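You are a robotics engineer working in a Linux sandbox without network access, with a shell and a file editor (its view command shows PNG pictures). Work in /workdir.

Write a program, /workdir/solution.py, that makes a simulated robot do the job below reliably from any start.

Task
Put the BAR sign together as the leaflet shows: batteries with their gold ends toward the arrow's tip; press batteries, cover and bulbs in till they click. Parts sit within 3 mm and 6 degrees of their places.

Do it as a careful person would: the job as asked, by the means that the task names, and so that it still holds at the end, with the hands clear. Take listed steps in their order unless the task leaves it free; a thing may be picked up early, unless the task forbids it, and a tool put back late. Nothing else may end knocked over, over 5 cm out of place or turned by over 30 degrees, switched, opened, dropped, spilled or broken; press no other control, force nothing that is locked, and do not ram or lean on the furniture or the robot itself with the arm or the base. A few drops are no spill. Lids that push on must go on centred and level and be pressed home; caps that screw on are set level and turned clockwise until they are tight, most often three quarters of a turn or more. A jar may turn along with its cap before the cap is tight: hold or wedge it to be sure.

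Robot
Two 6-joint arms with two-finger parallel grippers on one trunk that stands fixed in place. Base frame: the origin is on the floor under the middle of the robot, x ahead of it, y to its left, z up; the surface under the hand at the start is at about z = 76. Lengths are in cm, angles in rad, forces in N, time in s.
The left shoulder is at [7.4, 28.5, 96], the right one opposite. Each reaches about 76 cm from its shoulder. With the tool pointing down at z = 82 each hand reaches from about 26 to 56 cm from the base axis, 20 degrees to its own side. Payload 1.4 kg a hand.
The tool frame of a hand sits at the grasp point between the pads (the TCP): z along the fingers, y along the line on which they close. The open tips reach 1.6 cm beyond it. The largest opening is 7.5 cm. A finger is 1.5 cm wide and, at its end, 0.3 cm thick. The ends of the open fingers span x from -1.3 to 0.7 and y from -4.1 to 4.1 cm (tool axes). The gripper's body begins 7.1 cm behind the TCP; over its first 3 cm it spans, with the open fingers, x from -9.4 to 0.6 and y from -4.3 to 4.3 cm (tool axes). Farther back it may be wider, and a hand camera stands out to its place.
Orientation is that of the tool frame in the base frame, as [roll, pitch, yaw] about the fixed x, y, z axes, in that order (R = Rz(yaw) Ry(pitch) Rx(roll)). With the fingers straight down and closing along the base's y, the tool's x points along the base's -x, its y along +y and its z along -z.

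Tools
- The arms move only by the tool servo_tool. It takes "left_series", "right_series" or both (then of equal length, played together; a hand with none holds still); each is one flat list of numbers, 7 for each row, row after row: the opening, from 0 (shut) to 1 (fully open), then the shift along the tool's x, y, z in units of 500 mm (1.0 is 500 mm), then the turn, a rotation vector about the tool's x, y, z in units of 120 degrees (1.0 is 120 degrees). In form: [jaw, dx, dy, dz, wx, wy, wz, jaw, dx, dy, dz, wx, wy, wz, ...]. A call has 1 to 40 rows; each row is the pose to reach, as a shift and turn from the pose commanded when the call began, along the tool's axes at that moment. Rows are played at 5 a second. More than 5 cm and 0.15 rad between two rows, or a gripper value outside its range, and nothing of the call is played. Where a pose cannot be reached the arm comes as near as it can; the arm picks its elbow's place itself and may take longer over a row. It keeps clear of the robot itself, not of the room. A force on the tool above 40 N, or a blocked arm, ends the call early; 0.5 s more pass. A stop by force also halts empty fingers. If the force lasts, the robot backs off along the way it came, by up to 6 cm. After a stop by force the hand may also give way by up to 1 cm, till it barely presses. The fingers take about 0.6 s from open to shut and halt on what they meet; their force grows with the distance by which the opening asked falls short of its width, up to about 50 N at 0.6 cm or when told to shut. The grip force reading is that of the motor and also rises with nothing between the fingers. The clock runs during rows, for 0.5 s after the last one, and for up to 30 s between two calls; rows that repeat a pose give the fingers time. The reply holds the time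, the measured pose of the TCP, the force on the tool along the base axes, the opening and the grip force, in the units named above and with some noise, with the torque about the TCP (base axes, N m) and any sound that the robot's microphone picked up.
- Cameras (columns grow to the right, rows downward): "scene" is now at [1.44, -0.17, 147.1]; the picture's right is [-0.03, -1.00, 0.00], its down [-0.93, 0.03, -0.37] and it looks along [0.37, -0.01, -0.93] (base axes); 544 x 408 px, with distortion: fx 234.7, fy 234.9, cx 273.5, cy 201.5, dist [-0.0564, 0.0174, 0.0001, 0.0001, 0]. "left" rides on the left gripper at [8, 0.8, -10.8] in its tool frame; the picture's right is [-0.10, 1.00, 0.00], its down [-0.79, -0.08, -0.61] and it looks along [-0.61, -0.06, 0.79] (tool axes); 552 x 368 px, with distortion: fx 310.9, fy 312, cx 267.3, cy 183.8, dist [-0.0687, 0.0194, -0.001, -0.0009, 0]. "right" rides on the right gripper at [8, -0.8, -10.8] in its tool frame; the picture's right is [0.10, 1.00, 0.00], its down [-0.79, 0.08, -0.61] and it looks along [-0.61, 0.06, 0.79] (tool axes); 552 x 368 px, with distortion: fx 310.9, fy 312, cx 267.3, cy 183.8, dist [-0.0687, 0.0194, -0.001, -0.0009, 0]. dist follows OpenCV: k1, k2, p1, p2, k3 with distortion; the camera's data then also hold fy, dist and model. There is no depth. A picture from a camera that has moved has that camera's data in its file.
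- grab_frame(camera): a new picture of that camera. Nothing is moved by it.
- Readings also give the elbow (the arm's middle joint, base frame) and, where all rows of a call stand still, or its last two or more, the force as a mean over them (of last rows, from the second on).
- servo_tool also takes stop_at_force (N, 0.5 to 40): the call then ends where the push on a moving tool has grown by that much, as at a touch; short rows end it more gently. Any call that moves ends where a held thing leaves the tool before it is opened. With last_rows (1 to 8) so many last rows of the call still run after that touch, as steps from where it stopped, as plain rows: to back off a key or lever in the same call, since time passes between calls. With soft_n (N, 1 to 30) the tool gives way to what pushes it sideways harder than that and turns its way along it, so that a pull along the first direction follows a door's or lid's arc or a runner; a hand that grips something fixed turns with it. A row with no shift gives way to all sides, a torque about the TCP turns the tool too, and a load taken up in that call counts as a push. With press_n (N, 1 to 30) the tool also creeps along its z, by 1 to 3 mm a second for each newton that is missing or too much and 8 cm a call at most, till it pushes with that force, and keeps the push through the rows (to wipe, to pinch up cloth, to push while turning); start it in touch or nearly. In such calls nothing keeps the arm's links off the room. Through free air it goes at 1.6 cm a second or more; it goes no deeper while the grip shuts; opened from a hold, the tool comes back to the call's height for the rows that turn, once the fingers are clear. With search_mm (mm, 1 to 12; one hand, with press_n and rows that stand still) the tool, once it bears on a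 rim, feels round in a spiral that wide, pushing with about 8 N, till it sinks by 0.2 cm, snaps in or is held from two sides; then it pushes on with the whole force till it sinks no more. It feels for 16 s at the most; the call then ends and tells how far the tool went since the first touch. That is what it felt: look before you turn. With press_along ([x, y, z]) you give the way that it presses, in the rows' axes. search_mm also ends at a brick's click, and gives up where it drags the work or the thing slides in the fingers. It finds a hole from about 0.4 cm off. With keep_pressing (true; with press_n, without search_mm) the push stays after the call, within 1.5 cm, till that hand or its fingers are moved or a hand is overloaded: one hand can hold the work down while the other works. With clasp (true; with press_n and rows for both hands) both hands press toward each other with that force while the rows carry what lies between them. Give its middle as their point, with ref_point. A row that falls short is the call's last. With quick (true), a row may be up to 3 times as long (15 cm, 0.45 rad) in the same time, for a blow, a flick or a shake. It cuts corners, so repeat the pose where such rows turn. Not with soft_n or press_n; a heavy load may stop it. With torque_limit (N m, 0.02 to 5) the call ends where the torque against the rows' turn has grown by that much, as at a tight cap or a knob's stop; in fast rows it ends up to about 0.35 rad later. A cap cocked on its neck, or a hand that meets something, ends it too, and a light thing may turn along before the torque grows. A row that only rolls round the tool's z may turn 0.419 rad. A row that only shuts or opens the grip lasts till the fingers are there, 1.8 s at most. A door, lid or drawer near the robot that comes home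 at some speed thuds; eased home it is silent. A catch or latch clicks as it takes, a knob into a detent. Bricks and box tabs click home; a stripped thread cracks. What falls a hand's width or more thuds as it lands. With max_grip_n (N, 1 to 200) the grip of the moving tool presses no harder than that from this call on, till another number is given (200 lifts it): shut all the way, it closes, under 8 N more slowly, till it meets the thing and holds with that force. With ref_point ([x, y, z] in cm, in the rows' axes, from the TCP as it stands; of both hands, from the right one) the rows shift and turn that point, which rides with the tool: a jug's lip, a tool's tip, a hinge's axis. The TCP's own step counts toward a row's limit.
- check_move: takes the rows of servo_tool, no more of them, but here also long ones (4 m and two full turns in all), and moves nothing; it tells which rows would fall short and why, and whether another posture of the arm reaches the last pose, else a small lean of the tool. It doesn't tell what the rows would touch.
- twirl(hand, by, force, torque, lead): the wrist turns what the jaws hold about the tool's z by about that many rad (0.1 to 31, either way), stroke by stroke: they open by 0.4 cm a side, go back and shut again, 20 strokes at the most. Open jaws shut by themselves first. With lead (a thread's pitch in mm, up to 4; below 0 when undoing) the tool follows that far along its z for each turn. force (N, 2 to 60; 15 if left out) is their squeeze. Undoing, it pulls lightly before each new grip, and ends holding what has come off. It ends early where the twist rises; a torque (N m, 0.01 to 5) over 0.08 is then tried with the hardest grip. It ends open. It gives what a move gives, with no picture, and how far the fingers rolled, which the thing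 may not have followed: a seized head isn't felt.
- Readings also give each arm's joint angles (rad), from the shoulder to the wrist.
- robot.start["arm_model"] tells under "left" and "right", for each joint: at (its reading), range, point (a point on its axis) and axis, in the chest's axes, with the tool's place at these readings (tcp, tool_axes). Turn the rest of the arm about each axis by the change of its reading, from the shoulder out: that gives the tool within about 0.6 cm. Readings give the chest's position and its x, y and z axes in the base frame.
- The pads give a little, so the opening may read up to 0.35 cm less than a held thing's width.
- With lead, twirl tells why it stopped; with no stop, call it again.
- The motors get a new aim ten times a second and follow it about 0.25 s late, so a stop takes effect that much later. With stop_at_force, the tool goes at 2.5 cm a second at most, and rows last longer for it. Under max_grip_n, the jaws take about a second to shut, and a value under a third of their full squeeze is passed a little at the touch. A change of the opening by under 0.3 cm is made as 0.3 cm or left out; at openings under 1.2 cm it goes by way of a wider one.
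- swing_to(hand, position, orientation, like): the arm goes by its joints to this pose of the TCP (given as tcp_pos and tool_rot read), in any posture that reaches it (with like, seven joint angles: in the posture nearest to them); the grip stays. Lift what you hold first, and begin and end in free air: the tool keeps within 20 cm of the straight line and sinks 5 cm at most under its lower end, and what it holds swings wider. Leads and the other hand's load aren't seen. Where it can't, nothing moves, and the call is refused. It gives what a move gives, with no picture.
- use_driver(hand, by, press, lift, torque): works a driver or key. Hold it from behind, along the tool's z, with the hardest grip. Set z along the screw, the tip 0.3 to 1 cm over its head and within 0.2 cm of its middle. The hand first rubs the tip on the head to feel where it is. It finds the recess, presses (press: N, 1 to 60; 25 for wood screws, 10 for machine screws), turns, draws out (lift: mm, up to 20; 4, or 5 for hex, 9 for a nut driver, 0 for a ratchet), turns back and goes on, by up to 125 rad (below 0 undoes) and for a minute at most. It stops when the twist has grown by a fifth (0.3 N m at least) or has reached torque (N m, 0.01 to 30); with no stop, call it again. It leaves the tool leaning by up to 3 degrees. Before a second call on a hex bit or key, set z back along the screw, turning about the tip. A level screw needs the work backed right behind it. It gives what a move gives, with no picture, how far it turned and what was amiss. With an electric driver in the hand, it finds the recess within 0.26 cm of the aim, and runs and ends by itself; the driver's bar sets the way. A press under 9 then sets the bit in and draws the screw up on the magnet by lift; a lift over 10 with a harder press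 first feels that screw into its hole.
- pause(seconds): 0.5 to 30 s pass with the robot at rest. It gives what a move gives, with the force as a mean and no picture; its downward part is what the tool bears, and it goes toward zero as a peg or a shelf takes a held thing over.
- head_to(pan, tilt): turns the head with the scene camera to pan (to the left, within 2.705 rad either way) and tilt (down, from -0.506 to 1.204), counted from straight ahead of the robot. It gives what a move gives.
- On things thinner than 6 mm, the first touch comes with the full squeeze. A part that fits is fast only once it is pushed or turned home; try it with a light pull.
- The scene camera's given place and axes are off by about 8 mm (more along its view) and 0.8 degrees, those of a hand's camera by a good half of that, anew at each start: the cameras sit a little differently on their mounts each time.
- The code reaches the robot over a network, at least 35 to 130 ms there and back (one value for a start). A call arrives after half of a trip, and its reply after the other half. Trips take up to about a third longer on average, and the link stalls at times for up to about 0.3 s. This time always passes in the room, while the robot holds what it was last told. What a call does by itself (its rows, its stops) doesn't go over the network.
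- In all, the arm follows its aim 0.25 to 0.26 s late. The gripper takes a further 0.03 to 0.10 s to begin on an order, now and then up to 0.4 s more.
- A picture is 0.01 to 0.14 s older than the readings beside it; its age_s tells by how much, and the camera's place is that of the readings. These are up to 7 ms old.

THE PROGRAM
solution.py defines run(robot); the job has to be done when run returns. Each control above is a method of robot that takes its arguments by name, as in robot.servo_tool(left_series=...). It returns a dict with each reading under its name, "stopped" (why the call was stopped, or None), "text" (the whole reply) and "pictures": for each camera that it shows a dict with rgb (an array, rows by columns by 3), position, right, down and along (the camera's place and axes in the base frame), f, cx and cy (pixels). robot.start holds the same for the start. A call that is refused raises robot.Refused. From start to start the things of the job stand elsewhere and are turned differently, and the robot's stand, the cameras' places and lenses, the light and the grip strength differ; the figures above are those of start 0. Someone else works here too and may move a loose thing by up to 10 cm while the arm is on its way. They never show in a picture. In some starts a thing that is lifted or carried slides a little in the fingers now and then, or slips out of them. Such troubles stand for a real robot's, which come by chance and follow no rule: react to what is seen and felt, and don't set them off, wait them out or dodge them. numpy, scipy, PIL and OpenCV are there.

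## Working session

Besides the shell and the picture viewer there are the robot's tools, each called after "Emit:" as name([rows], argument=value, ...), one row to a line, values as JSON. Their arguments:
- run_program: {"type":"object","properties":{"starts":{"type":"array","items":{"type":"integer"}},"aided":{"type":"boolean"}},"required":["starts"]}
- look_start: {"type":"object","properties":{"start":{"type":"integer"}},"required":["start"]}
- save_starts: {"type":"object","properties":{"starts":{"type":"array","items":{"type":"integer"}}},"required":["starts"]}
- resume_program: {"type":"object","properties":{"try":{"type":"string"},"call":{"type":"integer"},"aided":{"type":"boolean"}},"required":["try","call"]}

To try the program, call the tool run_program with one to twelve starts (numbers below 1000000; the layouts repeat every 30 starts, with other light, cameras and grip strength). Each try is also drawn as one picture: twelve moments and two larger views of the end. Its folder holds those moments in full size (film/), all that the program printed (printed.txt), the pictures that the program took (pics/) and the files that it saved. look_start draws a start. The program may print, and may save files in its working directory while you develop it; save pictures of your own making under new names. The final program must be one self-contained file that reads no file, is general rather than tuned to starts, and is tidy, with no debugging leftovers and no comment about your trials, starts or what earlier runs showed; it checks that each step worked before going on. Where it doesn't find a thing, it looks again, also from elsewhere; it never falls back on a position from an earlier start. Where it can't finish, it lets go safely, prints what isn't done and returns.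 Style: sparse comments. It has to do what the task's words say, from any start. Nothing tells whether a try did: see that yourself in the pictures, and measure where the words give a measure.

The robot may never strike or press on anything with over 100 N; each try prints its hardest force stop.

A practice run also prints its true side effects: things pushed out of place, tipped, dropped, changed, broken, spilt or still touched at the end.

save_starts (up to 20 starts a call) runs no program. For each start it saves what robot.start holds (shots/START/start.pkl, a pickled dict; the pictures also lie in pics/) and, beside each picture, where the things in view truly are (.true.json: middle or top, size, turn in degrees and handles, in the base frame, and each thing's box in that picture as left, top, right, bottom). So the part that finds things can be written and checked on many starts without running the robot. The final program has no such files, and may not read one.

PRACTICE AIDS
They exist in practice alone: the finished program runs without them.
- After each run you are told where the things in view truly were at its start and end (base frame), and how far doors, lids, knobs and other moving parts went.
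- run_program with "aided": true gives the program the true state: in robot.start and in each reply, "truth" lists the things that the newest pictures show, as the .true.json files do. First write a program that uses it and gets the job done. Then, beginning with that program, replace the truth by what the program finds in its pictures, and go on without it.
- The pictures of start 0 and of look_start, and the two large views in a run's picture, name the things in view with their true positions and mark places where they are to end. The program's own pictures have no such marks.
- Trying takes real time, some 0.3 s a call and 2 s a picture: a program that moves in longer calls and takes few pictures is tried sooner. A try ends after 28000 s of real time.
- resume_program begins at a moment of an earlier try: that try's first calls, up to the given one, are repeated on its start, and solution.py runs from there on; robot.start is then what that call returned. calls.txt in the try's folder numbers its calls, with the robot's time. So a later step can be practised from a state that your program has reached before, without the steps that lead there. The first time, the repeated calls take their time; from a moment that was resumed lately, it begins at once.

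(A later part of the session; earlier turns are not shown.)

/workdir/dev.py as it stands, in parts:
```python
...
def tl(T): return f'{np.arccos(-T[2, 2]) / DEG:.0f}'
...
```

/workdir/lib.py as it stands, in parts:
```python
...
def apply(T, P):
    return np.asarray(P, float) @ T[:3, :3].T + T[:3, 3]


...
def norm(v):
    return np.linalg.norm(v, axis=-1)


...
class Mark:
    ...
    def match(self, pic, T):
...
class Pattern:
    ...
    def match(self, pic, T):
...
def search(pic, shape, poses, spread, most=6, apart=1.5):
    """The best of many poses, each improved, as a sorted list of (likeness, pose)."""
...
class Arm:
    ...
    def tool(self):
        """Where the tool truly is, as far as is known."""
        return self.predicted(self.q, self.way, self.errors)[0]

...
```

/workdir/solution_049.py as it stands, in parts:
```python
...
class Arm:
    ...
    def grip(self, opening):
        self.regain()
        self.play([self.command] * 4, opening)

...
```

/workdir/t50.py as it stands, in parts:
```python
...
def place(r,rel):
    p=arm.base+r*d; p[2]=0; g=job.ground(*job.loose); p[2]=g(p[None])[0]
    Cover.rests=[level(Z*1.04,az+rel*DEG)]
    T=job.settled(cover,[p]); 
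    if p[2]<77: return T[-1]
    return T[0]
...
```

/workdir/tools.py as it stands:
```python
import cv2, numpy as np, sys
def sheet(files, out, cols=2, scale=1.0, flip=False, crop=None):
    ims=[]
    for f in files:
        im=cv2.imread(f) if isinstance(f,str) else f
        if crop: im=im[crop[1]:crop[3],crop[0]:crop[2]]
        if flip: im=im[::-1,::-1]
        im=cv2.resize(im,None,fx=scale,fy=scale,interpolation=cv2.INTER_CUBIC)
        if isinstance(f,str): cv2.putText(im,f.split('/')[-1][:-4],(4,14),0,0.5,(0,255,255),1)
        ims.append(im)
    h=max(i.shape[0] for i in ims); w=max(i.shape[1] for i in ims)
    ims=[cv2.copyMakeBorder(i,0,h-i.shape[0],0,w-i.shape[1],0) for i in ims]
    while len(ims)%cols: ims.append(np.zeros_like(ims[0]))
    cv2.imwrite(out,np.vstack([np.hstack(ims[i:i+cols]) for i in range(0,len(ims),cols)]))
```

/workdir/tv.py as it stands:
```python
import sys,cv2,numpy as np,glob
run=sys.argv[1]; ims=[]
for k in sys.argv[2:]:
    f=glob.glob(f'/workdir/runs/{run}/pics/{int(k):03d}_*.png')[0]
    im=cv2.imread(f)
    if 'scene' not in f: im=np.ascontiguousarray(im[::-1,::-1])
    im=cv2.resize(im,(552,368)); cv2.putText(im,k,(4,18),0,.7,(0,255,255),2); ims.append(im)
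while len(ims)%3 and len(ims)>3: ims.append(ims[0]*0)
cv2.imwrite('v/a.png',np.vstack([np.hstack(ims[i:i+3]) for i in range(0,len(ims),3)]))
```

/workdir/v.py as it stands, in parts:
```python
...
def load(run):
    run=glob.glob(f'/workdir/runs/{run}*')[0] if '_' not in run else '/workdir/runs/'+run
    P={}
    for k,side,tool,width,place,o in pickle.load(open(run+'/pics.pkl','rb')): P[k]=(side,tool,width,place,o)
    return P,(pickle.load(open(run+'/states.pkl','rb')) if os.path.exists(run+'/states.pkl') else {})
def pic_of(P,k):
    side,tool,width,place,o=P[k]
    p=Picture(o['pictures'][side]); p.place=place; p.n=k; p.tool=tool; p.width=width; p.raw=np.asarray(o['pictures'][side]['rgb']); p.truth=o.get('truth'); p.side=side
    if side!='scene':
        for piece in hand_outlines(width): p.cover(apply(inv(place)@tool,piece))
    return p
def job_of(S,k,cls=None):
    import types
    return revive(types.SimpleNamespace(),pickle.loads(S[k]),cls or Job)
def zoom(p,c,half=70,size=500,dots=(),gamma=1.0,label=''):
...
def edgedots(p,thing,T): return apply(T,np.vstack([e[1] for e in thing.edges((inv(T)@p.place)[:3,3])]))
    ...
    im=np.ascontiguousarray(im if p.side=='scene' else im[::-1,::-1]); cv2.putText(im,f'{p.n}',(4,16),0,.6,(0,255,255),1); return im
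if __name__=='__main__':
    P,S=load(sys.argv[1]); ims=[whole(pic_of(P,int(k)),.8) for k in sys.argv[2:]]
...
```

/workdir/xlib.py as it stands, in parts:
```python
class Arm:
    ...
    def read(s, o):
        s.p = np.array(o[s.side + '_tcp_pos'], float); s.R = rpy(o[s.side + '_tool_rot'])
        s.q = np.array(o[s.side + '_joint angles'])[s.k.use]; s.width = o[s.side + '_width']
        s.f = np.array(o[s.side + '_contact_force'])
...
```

```bash
cd /workdir && sed -n 75,324p src/b_pictures.py
```

```text
    return tones


def sample(image, uv, how=cv2.INTER_LINEAR):
    rows = np.asarray(uv, np.float32).reshape(-1, uv.shape[-2], 2)
    return cv2.remap(image, rows, None, how).reshape(uv.shape[:-1] + image.shape[2:])


class Mark:
    """Points of a model that show a colour ('on'), that do not ('off'), or beyond whose outline it ends ('around')."""

    def __init__(self, kind, colour, points, normals, weight=1.0):
        self.kind, self.colour, self.weight = kind, colour, weight
        self.points = np.array(points, float)
        self.normals = np.broadcast_to(normals, self.points.shape)

    def match(self, pic, T):
        turn = T[:, :3, :3].transpose(0, 2, 1)
        P, normals = self.points @ turn + T[:, None, :3, 3], self.normals @ turn
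        facing = -(unit(P) * normals).sum(-1)
        weight = np.clip(facing, 0, 0.5) + 1e-6
        if self.kind == 'around':
            P, weight = P + normals * (0.15 + 1.6 * P[..., 2:] / pic.focal[0]), np.exp(-(facing / 0.25) ** 2) + 1e-6
        uv = pic.project(P)
        match, free = sample(pic.colour(self.colour), uv), sample(pic.free, uv)
        match = free * (match if self.kind == 'on' else 1 - match) + (1 - free) * 0.5
        return (match * weight).sum(1) / weight.sum(1)


class Pattern:
    """Points on the top of a model that are light, and others that are dark."""
    weight = 1.0

    def __init__(self, light, dark):
        self.points = np.vstack([light, dark])
        self.signs = np.r_[np.ones(len(light)), -np.ones(len(dark))]

    def match(self, pic, T):
        uv = pic.project(self.points @ T[:, :3, :3].transpose(0, 2, 1) + T[:, None, :3, 3])
        free = sample(pic.free, uv) + 1e-6
        shares = free / free.sum(1, keepdims=True)
        a, b = (v - (v * shares).sum(1, keepdims=True) for v in (sample(pic.rgb, uv)[..., 0], self.signs))
        agree = (a * b * free).sum(1) / np.sqrt(((a * a + 25) * free).sum(1) * (b * b * free).sum(1) + 1e-9)
        shown = (T[:, :3, 2] * T[:, :3, 3]).sum(1) < 0
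        return np.where(shown, np.clip(agree, 0, 1) * free.mean(1) + 0.4 * (1 - free.mean(1)), 0.6)


def likeness(pic, shape, poses):
    """How well the picture shows the shape at each pose, from 0 to 1."""
    T = inv(pic.place) @ poses
    matches = [np.concatenate([mark.match(pic, T[i:i + 2000]) for i in range(0, len(T), 2000)]) for mark in shape.marks]
    return np.exp(np.average(np.log(0.15 + 0.85 * np.array(matches)), 0, [mark.weight for mark in shape.marks]))


def climb(pic, shape, start, spread, rounds=9, crowd=70):
    """Improves a pose by random steps about the world's axes; returns its likeness and the pose."""
    draw = np.random.default_rng(0)
    spread, best = np.array(spread, float), np.zeros(6)
    for i in range(rounds):
        steps = best + draw.normal(size=(crowd, 6)) * spread * 0.75 ** i
        steps[0] = best
        poses = np.tile(start, (crowd, 1, 1))
        poses[:, :3, :3] = Rotation.from_rotvec(steps[:, :3]).as_matrix() @ start[:3, :3]
        poses[:, :3, 3] += steps[:, 3:]
        scores = likeness(pic, shape, poses)
        order = np.argsort(0.002 * np.square(steps / (spread + 1e-9)).sum(1) - scores)
        best = steps[order[:5]].mean(0) if i < rounds - 2 else steps[order[0]]
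    return scores[order[0]], poses[order[0]]


def search(pic, shape, poses, spread, most=6, apart=1.5):
    """The best of many poses, each improved, as a sorted list of (likeness, pose)."""
    if not len(poses):
        return []
    scores, found = likeness(pic, shape, poses), []
    while len(found) < most and scores.max() > 0.52:
        T = poses[scores.argmax()]
        found.append(climb(pic, shape, T, spread))
        turned = np.einsum('nij,ij->n', poses[:, :3, :3], T[:3, :3]) < 2.4
        scores[(norm(poses[:, :3, 3] - T[:3, 3]) < apart) & ~turned] = 0
    return sorted(found, key=lambda item: -item[0])


# An edge is (kind, points, tangents, outward directions).

def line(kind, a, b, out, spacing=0.6):
    a, b = np.array(a, float), np.array(b, float)
    n = max(1, round(norm(b - a) / spacing))
    return kind, a + np.outer((np.arange(n) + 0.5) / n, b - a), np.tile(unit(b - a), (n, 1)), np.tile(out, (n, 1))


def arc(kind, centre, axis, middle, radius, span=1.3, n=8):
    angles = np.linspace(-span, span, n)[:, None]
    out = np.cos(angles) * middle + np.sin(angles) * np.cross(axis, middle)
    return kind, centre + radius * out, np.cross(axis, out), out


def loop(kind, points, sign=1, spacing=0.6):
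    points = np.array(points, float)
    return [line(kind, a, b, sign * unit(np.cross(b - a, Z)), spacing) for a, b in zip(points, np.roll(points, -1, 0))]


def placed(T, edges, eye):
    """The edges of a model that stands at T; edges is a function of the eye in that model's frame."""
    return [(kind, apply(T, P), along @ T[:3, :3].T, out @ T[:3, :3].T) for kind, P, along, out in edges(apply(inv(T), eye))]


def trimmed(edges, keep):
    return [(kind, *(column[keep(columns[0])] for column in columns)) for kind, *columns in edges]


def box_edges(kind, half, bevel, eye, spacing=0.33):
    """The outline of a box with rounded edges."""
    edges = []
    for k, a, b in itertools.product(range(3), (-1, 1), (-1, 1)):
        along, first, second = np.roll(np.eye(3), -k, 0) * [[1], [a], [b]]
        middle, run = (first + second) * (half - bevel), along * (half - 0.2)
        if (first @ (eye - middle)) * (second @ (eye - middle)) < 0:
            out = unit(np.cross(along, eye - middle))
            out *= np.sign(out @ (first + second))
            edges.append(line(kind, middle + bevel * out - run, middle + bevel * out + run, out, spacing))
    return edges


def drum_edges(kind, axis, low, high, radius, eye, ends):
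    """The sides of a cylinder, and the outline of the ends whose direction along the axis is listed."""
    up = eye - axis * (eye @ axis)
    lean, up = min(0.9, radius / norm(up)), unit(up)
    edges = []
    for s in (-1, 1):
        out = lean * up + s * np.sqrt(1 - lean ** 2) * np.cross(axis, up)
        edges.append(line(kind, low * axis + radius * out, high * axis + radius * out, out, 0.22))
    for s in ends:
        centre = axis * (high if s > 0 else low)
        edges.append(arc(kind, centre, axis, -up, radius, 1.1) if s * axis @ (eye - centre) > 0 else
                     arc(kind, centre, axis, up, radius, 1.1)[:3] + (np.tile(s * axis, (8, 1)),))
    return edges


def ball_edges(kind, radius, eye):
    view, ratio = unit(eye), radius / norm(eye)
    middle = unit(Z - view * view[2] + 1e-3 * X)
    return [arc(kind, view * radius * ratio, view, middle, radius * np.sqrt(1 - ratio ** 2), 3.06, 44)]


def rectangle(u, half_u, half_v, z):
    return [(u - half_u, -half_v, z), (u + half_u, -half_v, z), (u + half_u, half_v, z), (u - half_u, half_v, z)]


def edge_strength(pic, kind, uv):
    """Edge strength along rows of pixels that run outward in half-pixel steps, less four steps at each end."""
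    rgb = sample(pic.rgb, uv, cv2.INTER_CUBIC)
    if kind == 'ridge':
        shade = rgb[..., 1:].mean(-1)
        sides = np.stack([shade[:, 8:], shade[:, :-8]])
        return shade[:, 4:-4] - (sides.max(0) + sides.mean(0)) / 2
    rise = rgb[:, 5:-3] - rgb[:, 3:-5]
    if kind in CONTRASTS:
        return rise @ np.array(CONTRASTS[kind])
    if kind == 'finger':
        return norm(rise) * (rise.max(-1) > 0)
    if kind == 'crease':
        return norm(rise)
    match = sample(pic.colour(kind), uv)
    deeper = sample(pic.colour(kind), uv - 5 * (uv[:, 1:2] - uv[:, :1]))
    return norm(rise), 0.1 + np.maximum(match, 0.8 * deeper)[:, :-8] * (1 - 0.8 * match[:, 8:])


def find_edges(pic, T, edges, reach, boxes, own):
    """Looks for each edge point along its normal. T is the model's pose in the camera's frame."""
    kinds = np.array([e[0] for e in edges for _ in e[1]])
    P, along, out = (np.vstack([e[i] for e in edges]) for i in (1, 2, 3))
    uv = pic.project(apply(T, P))
    normal = unit((pic.project(apply(T, P + 0.01 * along)) - uv)[:, ::-1] * (-1, 1))
    normal *= np.sign(((pic.project(apply(T, P + 0.01 * out)) - uv) * normal).sum(1))[:, None]
    seen = sample(pic.free, uv[:, None] + np.array([-2, 0, 2])[:, None] * normal[:, None]).min(1) > 0.99
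    seen &= apply(T, P)[:, 2] > 3
    seen[seen] = ~(hidden(inv(T)[:3, 3], P[seen], boxes) | hidden(inv(T)[:3, 3], P[seen], own, True))
    kinds, P, uv, normal = kinds[seen], P[seen], uv[seen], normal[seen]
    steps = np.arange(-reach - 2, reach + 2.01, 0.5)
    offset, found = np.zeros(len(P)), np.zeros(len(P), bool)
    for kind in set(kinds):
        mine = kinds == kind
        track = uv[mine, None] + steps[:, None] * normal[mine, None]
        strength, weight = edge_strength(pic, kind, track), 1
        if kind in COLOURS:
            strength, weight = strength
        free = sample(pic.free, track)
        score = np.maximum(strength, 0) ** 0.7 * weight * np.exp(-0.7 * (steps[4:-4] / reach) ** 2)
        score *= free[:, 8:] * free[:, :-8]
        peak = (strength[:, 1:-1] >= strength[:, 2:]) & (strength[:, 1:-1] >= strength[:, :-2])
        score = score[:, 1:-1] * peak
        i, rows = score.argmax(1), np.arange(mine.sum())
        a, b, c = (strength[rows, i + k] for k in range(3))
        offset[mine] = steps[i + 5] + 0.25 * (a - c) / np.minimum(a - 2 * b + c, -1e-6)
        found[mine] = score[rows, i] > 1.2
    outline = np.isin(kinds, list(COLOURS))
    return P[found], (uv + offset[:, None] * normal)[found], normal[found], outline[found], len(P)


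class Fit:
    """Aligns a model's edges with a picture.

    guess is the model's pose in the world, edges a function of the eye in the model's frame, and
    spread tells how far the guess may be off, as a motion of the frame pivot (given in the world).
    Edges can be hidden by boxes in the world and by own ones, given in the model's frame.
    A seventh unknown is the number of pixels by which blur and glare swell a coloured outline.
    """

    def __init__(self, pic, guess, edges, spread, reaches, boxes=(), pivot=None, start=None, own=()):
        pivot = pose(guess[:3, 3]) if pivot is None else pivot
        before, after = inv(pic.place) @ pivot, inv(pivot) @ guess
        prior = np.diag(1 / np.square([*spread, SWELL]))
        d = np.zeros(7) if start is None else np.r_[between(pivot, start @ inv(after)), 0]
        info, self.count, self.share, self.score = np.zeros((7, 7)), 0, 0.0, 0.0
        for reach in reaches:
            T = before @ motion(d[:6]) @ after
            screens = carried(inv(pic.place @ T), boxes)
            P, uv, normal, outline, seen = find_edges(pic, T, edges(inv(T)[:3, 3]), reach, screens, own)
            if len(P) < 6:
                self.count, self.share = 0, 0.0
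                break

            def miss(d):
                return ((pic.project(apply(before @ motion(d[:6]) @ after, P)) - uv) * normal).sum(1) + d[6] * outline

            noise = max(0.35, reach / 5)
            for _ in range(4):
                r = miss(d)
                J = np.array([miss(d + e) - r for e in np.eye(7) * 1e-5]).T / 1e-5
                weighted = J.T / (noise ** 2 + r ** 2) / 3
                info = weighted @ J
                d = d - np.linalg.solve(info + prior, weighted @ r + prior @ d)
            self.count = int((np.abs(miss(d)) < 0.8).sum())
            self.share, self.score = self.count / seen, 2 * self.count - seen - d @ prior @ d
        self.pose = pivot @ motion(d[:6]) @ after
        self.info = info[:6, :6] - np.outer(info[6, :6], info[6, :6]) / (info + prior)[6, 6]


def best_fit(fits, least, count, enough=2):
    """The best of the fits that match a share and a count of their edge points. A share of enough ends the trying."""
    good = []
    for fit in fits:
        if fit.count >= count and fit.share > least:
            good.append(fit)
            if fit.share > enough:
                break
    return max(good, key=lambda fit: fit.score, default=None)
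```

```bash
cd /workdir && cat > t60.py <<'E'
exec(open('/workdir/v.py').read().split("if __name__")[0])
P,S=load('R049_start25'); ks=sorted(P); ims=[]
g0=job_of(S,373).grip
for k in (371,373,375,378,381,387):
    p=pic_of(P,k); nxt=ks[ks.index(k)+1]; job=job_of(S,nxt); part=job.part
    T=p.tool@job.grip
    ims.append(zoom(p,apply(p.tool@g0,np.array([0,0,-.9])),50,500,[(edgedots(p,part,T),(0,0,255)),(edgedots(p,part,p.tool@g0),(0,255,0))],gamma=.6))
cv2.imwrite('v/a.png',np.vstack([np.hstack(ims[:3]),np.hstack(ims[3:])]))
E
python3 t60.py
```

```text
(no output)
```

View /workdir/v/a.png

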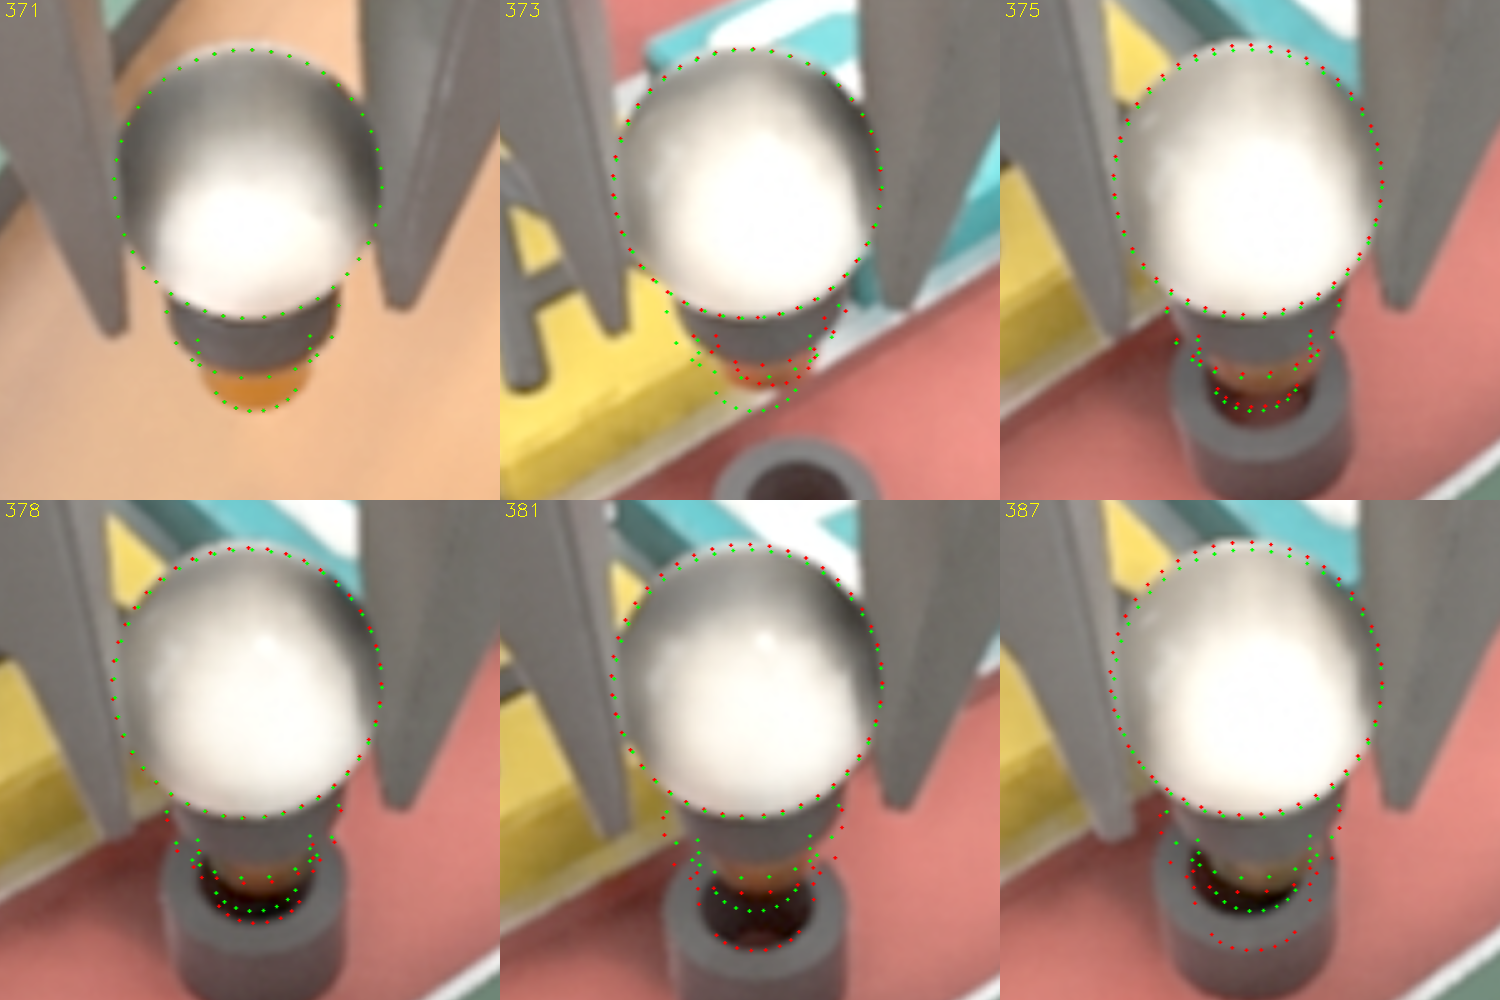

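```bash
cd /workdir && cat > t61.py <<'E'
exec(open('/workdir/v.py').read().split("if __name__")[0])
P,S=load('R049_start25'); ks=sorted(P)
for k in (371,373,375,378,381,384,387,390,394):
    p=pic_of(P,k); nxt=ks[ks.index(k)+1]; job=job_of(S,nxt)
    T=p.tool@job.grip
    print(k,'globe',T[:3,3],'tool z',p.tool[:3,2],'tilt',tl(p.tool),'place',None if job.place is None else job.place[:3,3])
P,S=load('050_start25'); k=sorted(P)[-8]
print([t for t in P[k][4]['truth'] if 'bulb' in t['name']][0])
E
python3 t61.py; ls -d runs/0[34]*_start* | cut -c6-8 | uniq -c | tr '\n' ' '; df -h /workdir | tail -1; nproc
python3 - <<'E'
import re,glob,numpy as np
n=0;big=[]
for d in sorted(glob.glob('/workdir/runs/0[345]*_start*')):
    try: L=open(d+'/out.txt').read().split('\n')
    except: continue
    name=''
    for l in L:
        m=re.match(r'(\d+) ADVANCE (.*?) \[',l)
        if m: name=m[2]
        m=re.search(r'^(\d+)   obs \[(.*?)\] \[(.*?)\] sign (\S+) held (\S+) d\[(.*?)\] \[(.*?)\].* t(\d+)$',l)
        if m and 'bulb' in name:
            n+=1; r=np.array(m[7].split(),float); o=np.array(m[3].split(),float); z=float(m[2].split()[2])
            if np.linalg.norm(r[:2])>4 or abs(np.linalg.norm(o[:2])-int(m[8]))>3.5: big.append((d[-11:],m[1],name[:3],z,m[5],'jump %.0f'%np.linalg.norm(r[:2]),'est %.0f'%np.linalg.norm(o[:2]),'true',m[8]))
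print(n,len(big))
for b in big: print(*b)
E
```

```text
371 globe [33.1  -5.89 82.3 ] tool z [ 0.09 -0.14 -0.99] tilt 10 place [54.4   4.81 82.03]
373 globe [49.79 15.09 85.58] tool z [ 0.14 -0.06 -0.99] tilt 9 place [49.47 14.8  82.19]
375 globe [49.49 14.6  83.77] tool z [ 0.08  0.06 -0.99] tilt 6 place [49.5  14.81 82.2 ]
378 globe [49.46 14.79 83.18] tool z [ 0.13 -0.06 -0.99] tilt 8 place [49.44 14.8  82.09]
381 globe [49.26 14.84 83.72] tool z [ 0.19 -0.09 -0.98] tilt 12 place [49.4  14.76 82.14]
384 globe [49.35 14.58 83.32] tool z [ 0.09 -0.02 -1.  ] tilt 5 place [49.41 14.64 82.1 ]
387 globe [49.45 14.47 83.45] tool z [ 0.06  0.01 -1.  ] tilt 4 place [49.45 14.64 82.2 ]
390 globe [49.64 14.79 83.32] tool z [ 0.06  0.01 -1.  ] tilt 4 place [49.53 14.87 82.09]
394 globe [49.43 14.86 82.63] tool z [ 0.03  0.04 -1.  ] tilt 3 place [49.54 14.76 82.43]
{'name': 'yellow globe bulb', 'centre': [61.8, 5.5, 81.2], 'size': [2.5, 2.5, 4.1], 'yaw': -32.0, 'tilt': 0, 'foot_top_z': [79.2, 83.3]}
      1 030       8 031      12 032       1 033       1 034      10 035       1 036       1 037       1 038       1 039       1 040       1 041       1 042       1 043       1 044       1 045       1 046       1 047      12 048      10 049 /dev/vda        252G   16G   66G  20% /
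2
1159 83
031_start32 344 yel 0.08 18/0.67 jump 16 est 20 true 2
031_start35 442 yel 0.07 26/0.79 jump 8 est 8 true 3
031_start38 346 yel 3.5 45/0.90 jump 1 est 1 true 5
031_start38 350 yel 1.92 41/0.84 jump 1 est 1 true 5
031_start42 252 whi 1.06 42/0.81 jump 8 est 8 true 3
031_start42 255 whi 1.08 38/0.86 jump 9 est 10 true 5
031_start42 260 whi 1.54 47/0.94 jump 6 est 6 true 3
031_start42 364 yel 3.67 48/0.98 jump 1 est 0 true 6
031_start42 366 yel 1.68 33/0.82 jump 0 est 0 true 5
031_start42 368 yel 1.67 36/0.88 jump 0 est 0 true 5
031_start42 371 yel 0.11 13/0.68 jump 1 est 2 true 6
031_start42 434 yel 0.11 25/0.81 jump 10 est 10 true 1
031_start42 497 yel 0.01 29/0.88 jump 13 est 13 true 2
031_start46 418 yel 0.11 22/0.71 jump 11 est 11 true 2
031_start48 331 whi 0.03 26/0.72 jump 10 est 10 true 1
031_start48 395 yel 0.09 14/0.78 jump 9 est 10 true 3
031_start48 443 yel -0.02 32/0.84 jump 19 est 20 true 2
032_start33 449 yel 0.1 29/0.74 jump 9 est 9 true 3
032_start34 427 whi 0.09 27/0.69 jump 11 est 11 true 1
032_start34 452 yel 0.11 19/0.83 jump 8 est 9 true 3
032_start34 507 yel 0.16 30/0.81 jump 10 est 11 true 2
032_start39 496 yel 0.16 25/0.78 jump 10 est 10 true 1
032_start40 389 yel 0.08 30/0.68 jump 9 est 9 true 2
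032_start40 436 yel 0.13 27/0.82 jump 18 est 18 true 4
032_start43 344 yel 0.1 11/0.65 jump 9 est 10 true 2
032_start45 545 yel 0.08 25/0.66 jump 9 est 9 true 4
032_start45 585 yel -0.02 29/0.83 jump 9 est 10 true 1
032_start45 723 yel 0.2 27/0.77 jump 12 est 12 true 1
032_start47 331 whi 0.4 22/0.67 jump 10 est 10 true 2
032_start47 350 yel 3.38 35/0.71 jump 7 est 8 true 6
032_start47 352 yel 1.86 18/0.86 jump 7 est 8 true 13
032_start47 355 yel 1.07 21/0.81 jump 0 est 1 true 6
032_start47 358 yel 1.52 27/0.79 jump 0 est 1 true 5
032_start47 361 yel 0.19 13/0.76 jump 1 est 2 true 7
032_start47 401 yel 0.04 28/0.85 jump 20 est 22 true 2
035_start60 359 whi 0.37 31/0.76 jump 9 est 9 true 1
035_start61 381 yel 0.09 15/0.60 jump 10 est 13 true 3
035_start61 509 yel 0.15 27/0.68 jump 9 est 9 true 1
035_start66 359 whi 0.25 23/0.74 jump 11 est 11 true 1
035_start66 386 yel 0.19 12/0.67 jump 10 est 10 true 4
035_start69 483 yel -0.17 29/0.78 jump 5 est 5 true 2
035_start78 395 yel 3.52 45/0.92 jump 0 est 0 true 4
035_start78 397 yel 1.52 30/0.71 jump 10 est 11 true 3
035_start78 400 yel 1.0 28/0.78 jump 9 est 11 true 9
035_start78 406 yel 0.11 12/0.71 jump 0 est 0 true 4
048_start63 284 whi 0.16 31/0.82 jump 9 est 10 true 2
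048_start63 322 whi 0.08 24/0.71 jump 9 est 10 true 3
048_start63 368 whi 0.14 29/0.67 jump 9 est 9 true 2
048_start63 518 yel 0.17 24/0.71 jump 12 est 12 true 3
048_start67 398 yel 0.12 32/0.76 jump 10 est 10 true 1
048_start70 392 yel 0.02 19/0.56 jump 11 est 10 true 2
048_start70 411 yel 3.53 47/0.92 jump 1 est 1 true 5
048_start70 413 yel 1.45 47/0.94 jump 0 est 0 true 5
048_start70 416 yel -0.05 24/0.71 jump 8 est 10 true 5
048_start70 514 yel -0.12 26/0.74 jump 13 est 12 true 2
048_start71 429 yel 0.08 31/0.78 jump 9 est 10 true 1
048_start71 451 yel 0.1 27/0.75 jump 7 est 9 true 1
048_start72 378 yel 3.55 47/0.94 jump 1 est 0 true 5
048_start72 382 yel 1.91 38/0.88 jump 0 est 0 true 5
048_start72 385 yel 0.13 12/0.80 jump 8 est 9 true 4
048_start73 280 whi 1.0 38/0.93 jump 6 est 6 true 3
048_start73 286 whi 0.07 27/0.79 jump 12 est 14 true 3
048_start73 348 whi 0.28 30/0.73 jump 9 est 10 true 1
048_start73 373 yel 0.02 15/0.75 jump 18 est 22 true 2
048_start73 444 yel 0.11 27/0.77 jump 10 est 10 true 1
048_start73 484 yel 3.29 36/0.72 jump 0 est 0 true 6
048_start73 486 yel 1.51 38/0.79 jump 7 est 8 true 6
048_start74 410 yel 0.0 27/0.79 jump 8 est 7 true 2
048_start77 341 yel 0.09 20/0.71 jump 10 est 11 true 3
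048_start77 379 yel 0.11 28/0.78 jump 11 est 11 true 2
048_start79 435 yel 0.06 24/0.75 jump 27 est 27 true 3
048_start79 438 yel 2.4 35/0.70 jump 27 est 28 true 29
048_start79 445 yel 0.06 25/0.83 jump 27 est 27 true 3
048_start79 448 yel 2.59 38/0.78 jump 27 est 28 true 30
048_start79 455 yel 0.09 25/0.78 jump 27 est 26 true 3
048_start91 272 whi 0.13 28/0.78 jump 10 est 10 true 1
048_start91 372 yel -0.1 17/0.57 jump 26 est 26 true 3
048_start91 375 yel 1.96 25/0.60 jump 28 est 27 true 27
048_start91 420 yel 0.05 31/0.72 jump 9 est 9 true 1
050_start24 386 yel 2.03 41/0.82 jump 0 est 0 true 4
050_start24 389 yel 0.13 24/0.75 jump 6 est 7 true 3
050_start25 329 yel 0.06 16/0.67 jump 10 est 12 true 3
050_start26 437 yel 0.1 23/0.74 jump 10 est 10 true 2
```

```bash
cd /workdir && cat > solution.py <<'E'
def run(robot):
    s = robot.start
    print(s.get('heard'), s.get('stopped'), s.get('left_tcp_pos'), s.get('left_contact_force'), s.get('left_joint angles'), s.get('left_width'))
    print(s['text'][:500])
E
```

```text
(no output)
```

Emit:
resume_program(try="049_start25", call=350)

```text
start 25: the program ran to its end; ended at 629 s after 0 calls; force stops 0; side effects: marquee bulb3 is still touched; picture: runs/052_start25/film.png
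truly, at the start (base frame, cm): cream letter tile middle [56.7, -32.0, 78.2], turned -90.0 degrees; yellow letter tile middle [60.2, -23.6, 78.2], turned -172.0 degrees; teal letter tile middle [56.7, -40.0, 78.2], turned -90.0 degrees; yellow globe bulb middle [43.9, -21.5, 79.9], turned -90.0 degrees; yellow globe bulb middle [49.7, -21.5, 79.9], turned -90.0 degrees; white globe bulb middle [43.9, -33.5, 79.9], turned -90.0 degrees; white globe bulb middle [49.7, -33.5, 79.9], turned -90.0 degrees; yellow globe bulb middle [49.7, -27.5, 79.9], turned -90.0 degrees; yellow globe bulb middle [49.7, -39.5, 79.9], turned -90.0 degrees; white globe bulb middle [43.9, -39.5, 79.9], turned -90.0 degrees; yellow globe bulb middle [43.9, -27.5, 79.9], turned -90.0 degrees; battery middle [36.8, 14.1, 76.7], turned -28.0 degrees; battery middle [35.7, 22.3, 76.7], turned 137.0 degrees; battery cover middle [64.1, -36.6, 78.2], turned -97.0 degrees; blunt pencil middle [42.5, -65.1, 76.4], turned -91.0 degrees; blunt pencil middle [44.7, -65.1, 76.4], turned -90.0 degrees
truly, at the end (base frame, cm): cream letter tile middle [55.9, 20.8, 80.1], turned -90.0 degrees; teal letter tile middle [55.9, 10.0, 80.2], turned -90.0 degrees; yellow globe bulb middle [43.9, -21.5, 79.9], turned -90.0 degrees; yellow globe bulb middle [49.7, -21.5, 79.9], turned -90.0 degrees; white globe bulb middle [60.9, 15.1, 81.3], turned -149.0 degrees; white globe bulb middle [50.9, 15.0, 81.4], turned 178.0 degrees; yellow globe bulb middle [49.7, -27.5, 79.9], turned -90.0 degrees; yellow globe bulb middle [49.7, -39.5, 79.9], turned -90.0 degrees; white globe bulb middle [56.0, 4.9, 81.3], turned -105.0 degrees; yellow globe bulb middle [43.9, -27.5, 79.9], turned -90.0 degrees; battery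 middle [54.3, 28.3, 80.0], turned -89.0 degrees; battery middle [57.3, 28.4, 80.0], turned -90.0 degrees; battery cover middle [55.8, 28.3, 80.1], turned -90.0 degrees; arrow sign middle [55.9, 14.8, 79.0], turned -90.0 degrees; green project board middle [55.5, -5.5, 77.5], turned -90.0 degrees; leaflet middle [83.3, 8.3, 89.3], turned -90.0 degrees
truly, parts that move: coin tube rack slides from 0 (shut) to 40 (open) mm: -0 at the start, -0 to -0 on the way, -0 at the end; coin sorter crank turns from 0 (shut) to 360 (open) degrees: -0 at the start, -0 to -0 on the way, -0 at the end
None None [50.71, 15.03, 82.81] [0.4, -0.3, -2.4] [0.346, 1.056, 0.0, 0.833, 1.197, 1.599, -0.145] 2.32
t: 629.4
left_tcp_pos: [50.71, 15.03, 82.81]
left_tool_rot: [3.107, 0.051, 2.651]
left_contact_force: [0.4, -0.3, -2.4]
left_ft_torque: [0.17, -0.13, -0.06]
left_width: 2.32
left_gripper_force: 53.1
left_joint angles: [0.346, 1.056, 0.0, 0.833, 1.197, 1.599, -0.145]
left_elbow: [29.48, 21.49, 109.02]
right_tcp_pos: [21.53, -48.36, 98.81]
right_tool_rot: [-3.114, 0.03, 3.07]
right_contact_force: [0.8, -0.5, -0.6]
right_ft_torque: [0.01, -0.03, -0.04]
right_width: 7.5
right_gripper_force: 0.1
righ
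```

Emit:
resume_program(try="049_start25", call=352)

```text
start 25: the program ran to its end; ended at 631 s after 0 calls; force stops 0; side effects: marquee bulb3 is still touched; picture: runs/053_start25/film.png
truly, at the start (base frame, cm): cream letter tile middle [56.7, -32.0, 78.2], turned -90.0 degrees; yellow letter tile middle [60.2, -23.6, 78.2], turned -172.0 degrees; teal letter tile middle [56.7, -40.0, 78.2], turned -90.0 degrees; yellow globe bulb middle [43.9, -21.5, 79.9], turned -90.0 degrees; yellow globe bulb middle [49.7, -21.5, 79.9], turned -90.0 degrees; white globe bulb middle [43.9, -33.5, 79.9], turned -90.0 degrees; white globe bulb middle [49.7, -33.5, 79.9], turned -90.0 degrees; yellow globe bulb middle [49.7, -27.5, 79.9], turned -90.0 degrees; yellow globe bulb middle [49.7, -39.5, 79.9], turned -90.0 degrees; white globe bulb middle [43.9, -39.5, 79.9], turned -90.0 degrees; yellow globe bulb middle [43.9, -27.5, 79.9], turned -90.0 degrees; battery middle [36.8, 14.1, 76.7], turned -28.0 degrees; battery middle [35.7, 22.3, 76.7], turned 137.0 degrees; battery cover middle [64.1, -36.6, 78.2], turned -97.0 degrees; blunt pencil middle [42.5, -65.1, 76.4], turned -91.0 degrees; blunt pencil middle [44.7, -65.1, 76.4], turned -90.0 degrees
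truly, at the end (base frame, cm): cream letter tile middle [55.9, 20.7, 80.9], turned -89.0 degrees; yellow letter tile middle [56.0, 15.3, 80.9], turned -89.0 degrees; teal letter tile middle [56.1, 9.9, 81.0], turned -89.0 degrees; yellow globe bulb middle [43.9, -21.5, 79.9], turned -90.0 degrees; yellow globe bulb middle [49.7, -21.5, 79.9], turned -90.0 degrees; white globe bulb middle [51.2, 14.9, 82.6], turned 179.0 degrees; yellow globe bulb middle [49.7, -27.5, 79.9], turned -90.0 degrees; yellow globe bulb middle [49.7, -39.5, 79.9], turned -90.0 degrees; white globe bulb middle [56.3, 4.8, 82.3], turned -104.0 degrees; yellow globe bulb middle [43.9, -27.5, 79.9], turned -90.0 degrees; battery cover middle [55.8, 28.2, 80.8], turned -89.0 degrees; arrow sign middle [55.9, 14.7, 79.8], turned -89.0 degrees; green project board middle [55.5, -5.5, 77.5], turned -90.0 degrees; leaflet middle [83.3, 8.3, 89.3], turned -90.0 degrees; blunt pencil middle [42.5, -65.1, 76.4], turned -91.0 degrees; blunt pencil middle [44.7, -65.1, 76.4], turned -90.0 degrees
None None [50.84, 14.94, 84.18] [-5.0, 2.1, -7.4] [0.344, 1.077, 0.0, 0.738, 1.278, 1.592, -0.143] 2.32
t: 631.1
left_tcp_pos: [50.84, 14.94, 84.18]
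left_tool_rot: [3.114, 0.045, 2.655]
left_contact_force: [-5.0, 2.1, -7.4]
left_ft_torque: [-0.1, 0.03, -0.02]
left_width: 2.32
left_gripper_force: 53.1
left_joint angles: [0.344, 1.077, 0.0, 0.738, 1.278, 1.592, -0.143]
left_elbow: [29.78, 21.49, 108.52]
right_tcp_pos: [21.53, -48.36, 98.82]
right_tool_rot: [-3.114, 0.03, 3.07]
right_contact_force: [0.8, -0.5, -0.6]
right_ft_torque: [0.01, -0.03, -0.04]
right_width: 7.5
right_gripper_force: 0.1
right
```

Emit:
resume_program(try="049_start25", call=349)

```text
start 25: the program ran to its end; ended at 628 s after 0 calls; force stops 0; side effects: marquee bulb3 is still touched; picture: runs/054_start25/film.png
truly, at the start (base frame, cm): cream letter tile middle [56.7, -32.0, 78.2], turned -90.0 degrees; yellow letter tile middle [60.2, -23.6, 78.2], turned -172.0 degrees; teal letter tile middle [56.7, -40.0, 78.2], turned -90.0 degrees; yellow globe bulb middle [43.9, -21.5, 79.9], turned -90.0 degrees; yellow globe bulb middle [49.7, -21.5, 79.9], turned -90.0 degrees; white globe bulb middle [43.9, -33.5, 79.9], turned -90.0 degrees; white globe bulb middle [49.7, -33.5, 79.9], turned -90.0 degrees; yellow globe bulb middle [49.7, -27.5, 79.9], turned -90.0 degrees; yellow globe bulb middle [49.7, -39.5, 79.9], turned -90.0 degrees; white globe bulb middle [43.9, -39.5, 79.9], turned -90.0 degrees; yellow globe bulb middle [43.9, -27.5, 79.9], turned -90.0 degrees; battery middle [36.8, 14.1, 76.7], turned -28.0 degrees; battery middle [35.7, 22.3, 76.7], turned 137.0 degrees; battery cover middle [64.1, -36.6, 78.2], turned -97.0 degrees; blunt pencil middle [42.5, -65.1, 76.4], turned -91.0 degrees; blunt pencil middle [44.7, -65.1, 76.4], turned -90.0 degrees
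truly, at the end (base frame, cm): cream letter tile middle [55.9, 20.8, 80.4], turned -90.0 degrees; teal letter tile middle [56.0, 10.0, 80.5], turned -90.0 degrees; yellow globe bulb middle [43.9, -21.5, 79.9], turned -90.0 degrees; yellow globe bulb middle [49.7, -21.5, 79.9], turned -90.0 degrees; white globe bulb middle [61.1, 15.1, 81.4], turned -149.0 degrees; white globe bulb middle [51.1, 15.0, 81.8], turned 178.0 degrees; yellow globe bulb middle [49.7, -27.5, 79.9], turned -90.0 degrees; yellow globe bulb middle [49.7, -39.5, 79.9], turned -90.0 degrees; white globe bulb middle [56.1, 4.9, 81.7], turned -105.0 degrees; yellow globe bulb middle [43.9, -27.5, 79.9], turned -90.0 degrees; battery middle [54.4, 28.3, 80.3], turned -89.0 degrees; battery middle [57.4, 28.4, 80.2], turned -90.0 degrees; battery cover middle [55.9, 28.3, 80.4], turned -90.0 degrees; arrow sign middle [56.0, 14.8, 79.3], turned -90.0 degrees; green project board middle [55.5, -5.5, 77.5], turned -90.0 degrees; leaflet middle [83.3, 8.3, 89.3], turned -90.0 degrees
truly, parts that move: coin tube rack slides from 0 (shut) to 40 (open) mm: -0 at the start, -0 to -0 on the way, -0 at the end; coin sorter crank turns from 0 (shut) to 360 (open) degrees: -0 at the start, -0 to -0 on the way, -0 at the end
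snap None [50.73, 15.11, 83.37] [-5.1, 1.7, -6.6] [0.344, 1.025, 0.0, 0.869, 1.175, 1.595, -0.152] 2.34
t: 627.6
left_tcp_pos: [50.73, 15.11, 83.37]
left_tool_rot: [3.107, 0.07, 2.644]
left_contact_force: [-5.1, 1.7, -6.6]
left_ft_torque: [0.01, -0.02, -0.01]
left_width: 2.34
left_gripper_force: 54.2
left_joint angles: [0.344, 1.025, 0.0, 0.869, 1.175, 1.595, -0.152]
left_elbow: [29.08, 21.69, 109.72]
right_tcp_pos: [21.53, -48.36, 98.81]
right_tool_rot: [-3.114, 0.03, 3.07]
right_contact_force: [0.8, -0.5, -0.5]
right_ft_torque: [0.01, -0.03, -0.04]
right_width: 7.5
right_gripper_force: 0.1
right
```

```bash
cd /workdir && cp solution_049.py solution.py && diff -r src src_bak_047 && cat ed.py
python3 - <<'E'
import re,glob,numpy as np,collections
H=collections.defaultdict(list); A=[]
for d in sorted(glob.glob('/workdir/runs/0[345]*_start*')):
    try: L=open(d+'/out.txt').read().split('\n')
    except: continue
    for l in L:
        m=re.match(r'(\d+) ADVANCE (.*?) \[',l)
        if m: name=m[2]; first=True
        m=re.search(r'^(\d+)   obs \[(.*?)\] \[(.*?)\] sign (\S+) held (\S+) d\[(.*?)\] \[(.*?)\]',l)
        if m and first:
            first=False; t=np.array(m[6].split(),float); r=np.array(m[7].split(),float)*np.pi/180
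            H[name[:3] if 'bulb' not in name else 'bulb'].append((np.linalg.norm(np.r_[2*r,t]),np.linalg.norm(r)*180/np.pi))
        m=re.search(r'AUDIT \[(.*?)\]',l)
        if m:
            a=np.array(m[1].split(),float)
            if len(a)==14: A.append(a)
for k,v in H.items():
    v=np.array(v); print(k,len(v),'slip hist',np.histogram(v[:,0],[0,.1,.15,.2,.3,.4,.6,9])[0],'rot hist',np.histogram(v[:,1],[0,1,2,3,4,6,10,99])[0])
print(len(A),np.min(A,0))
E
```

```text
def sub(f,a,b):
    f=f if '/' in f or f.endswith('.py') else __import__('glob').glob(f'/workdir/src/{f}_*.py')[0]
    s=open(f).read(); assert s.count(a)==1,(f,a,s.count(a)); open(f,'w').write(s.replace(a,b))
def cut(f,a,b,new):
    f=f if '/' in f or f.endswith('.py') else __import__('glob').glob(f'/workdir/src/{f}_*.py')[0]
    s=open(f).read(); assert s.count(a)==1,(f,a,s.count(a)); i=s.index(a); j=s.index(b,i+1) if b else len(s); open(f,'w').write(s[:i]+new+s[j:])
cov 50 slip hist [48  0  1  0  1  0  0] rot hist [45  4  0  1  0  0  0]
bat 93 slip hist [92  1  0  0  0  0  0] rot hist [91  1  1  0  0  0  0]
til 131 slip hist [126   2   1   2   0   0   0] rot hist [127   3   1   0   0   0   0]
bulb 339 slip hist [282  42  13   1   1   0   0] rot hist [284  53   0   1   0   1   0]
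42 [0.4  0.4  0.81 0.86 0.66 0.78 0.87 0.77 0.87 0.77 0.74 0.8  0.76 0.73]
```

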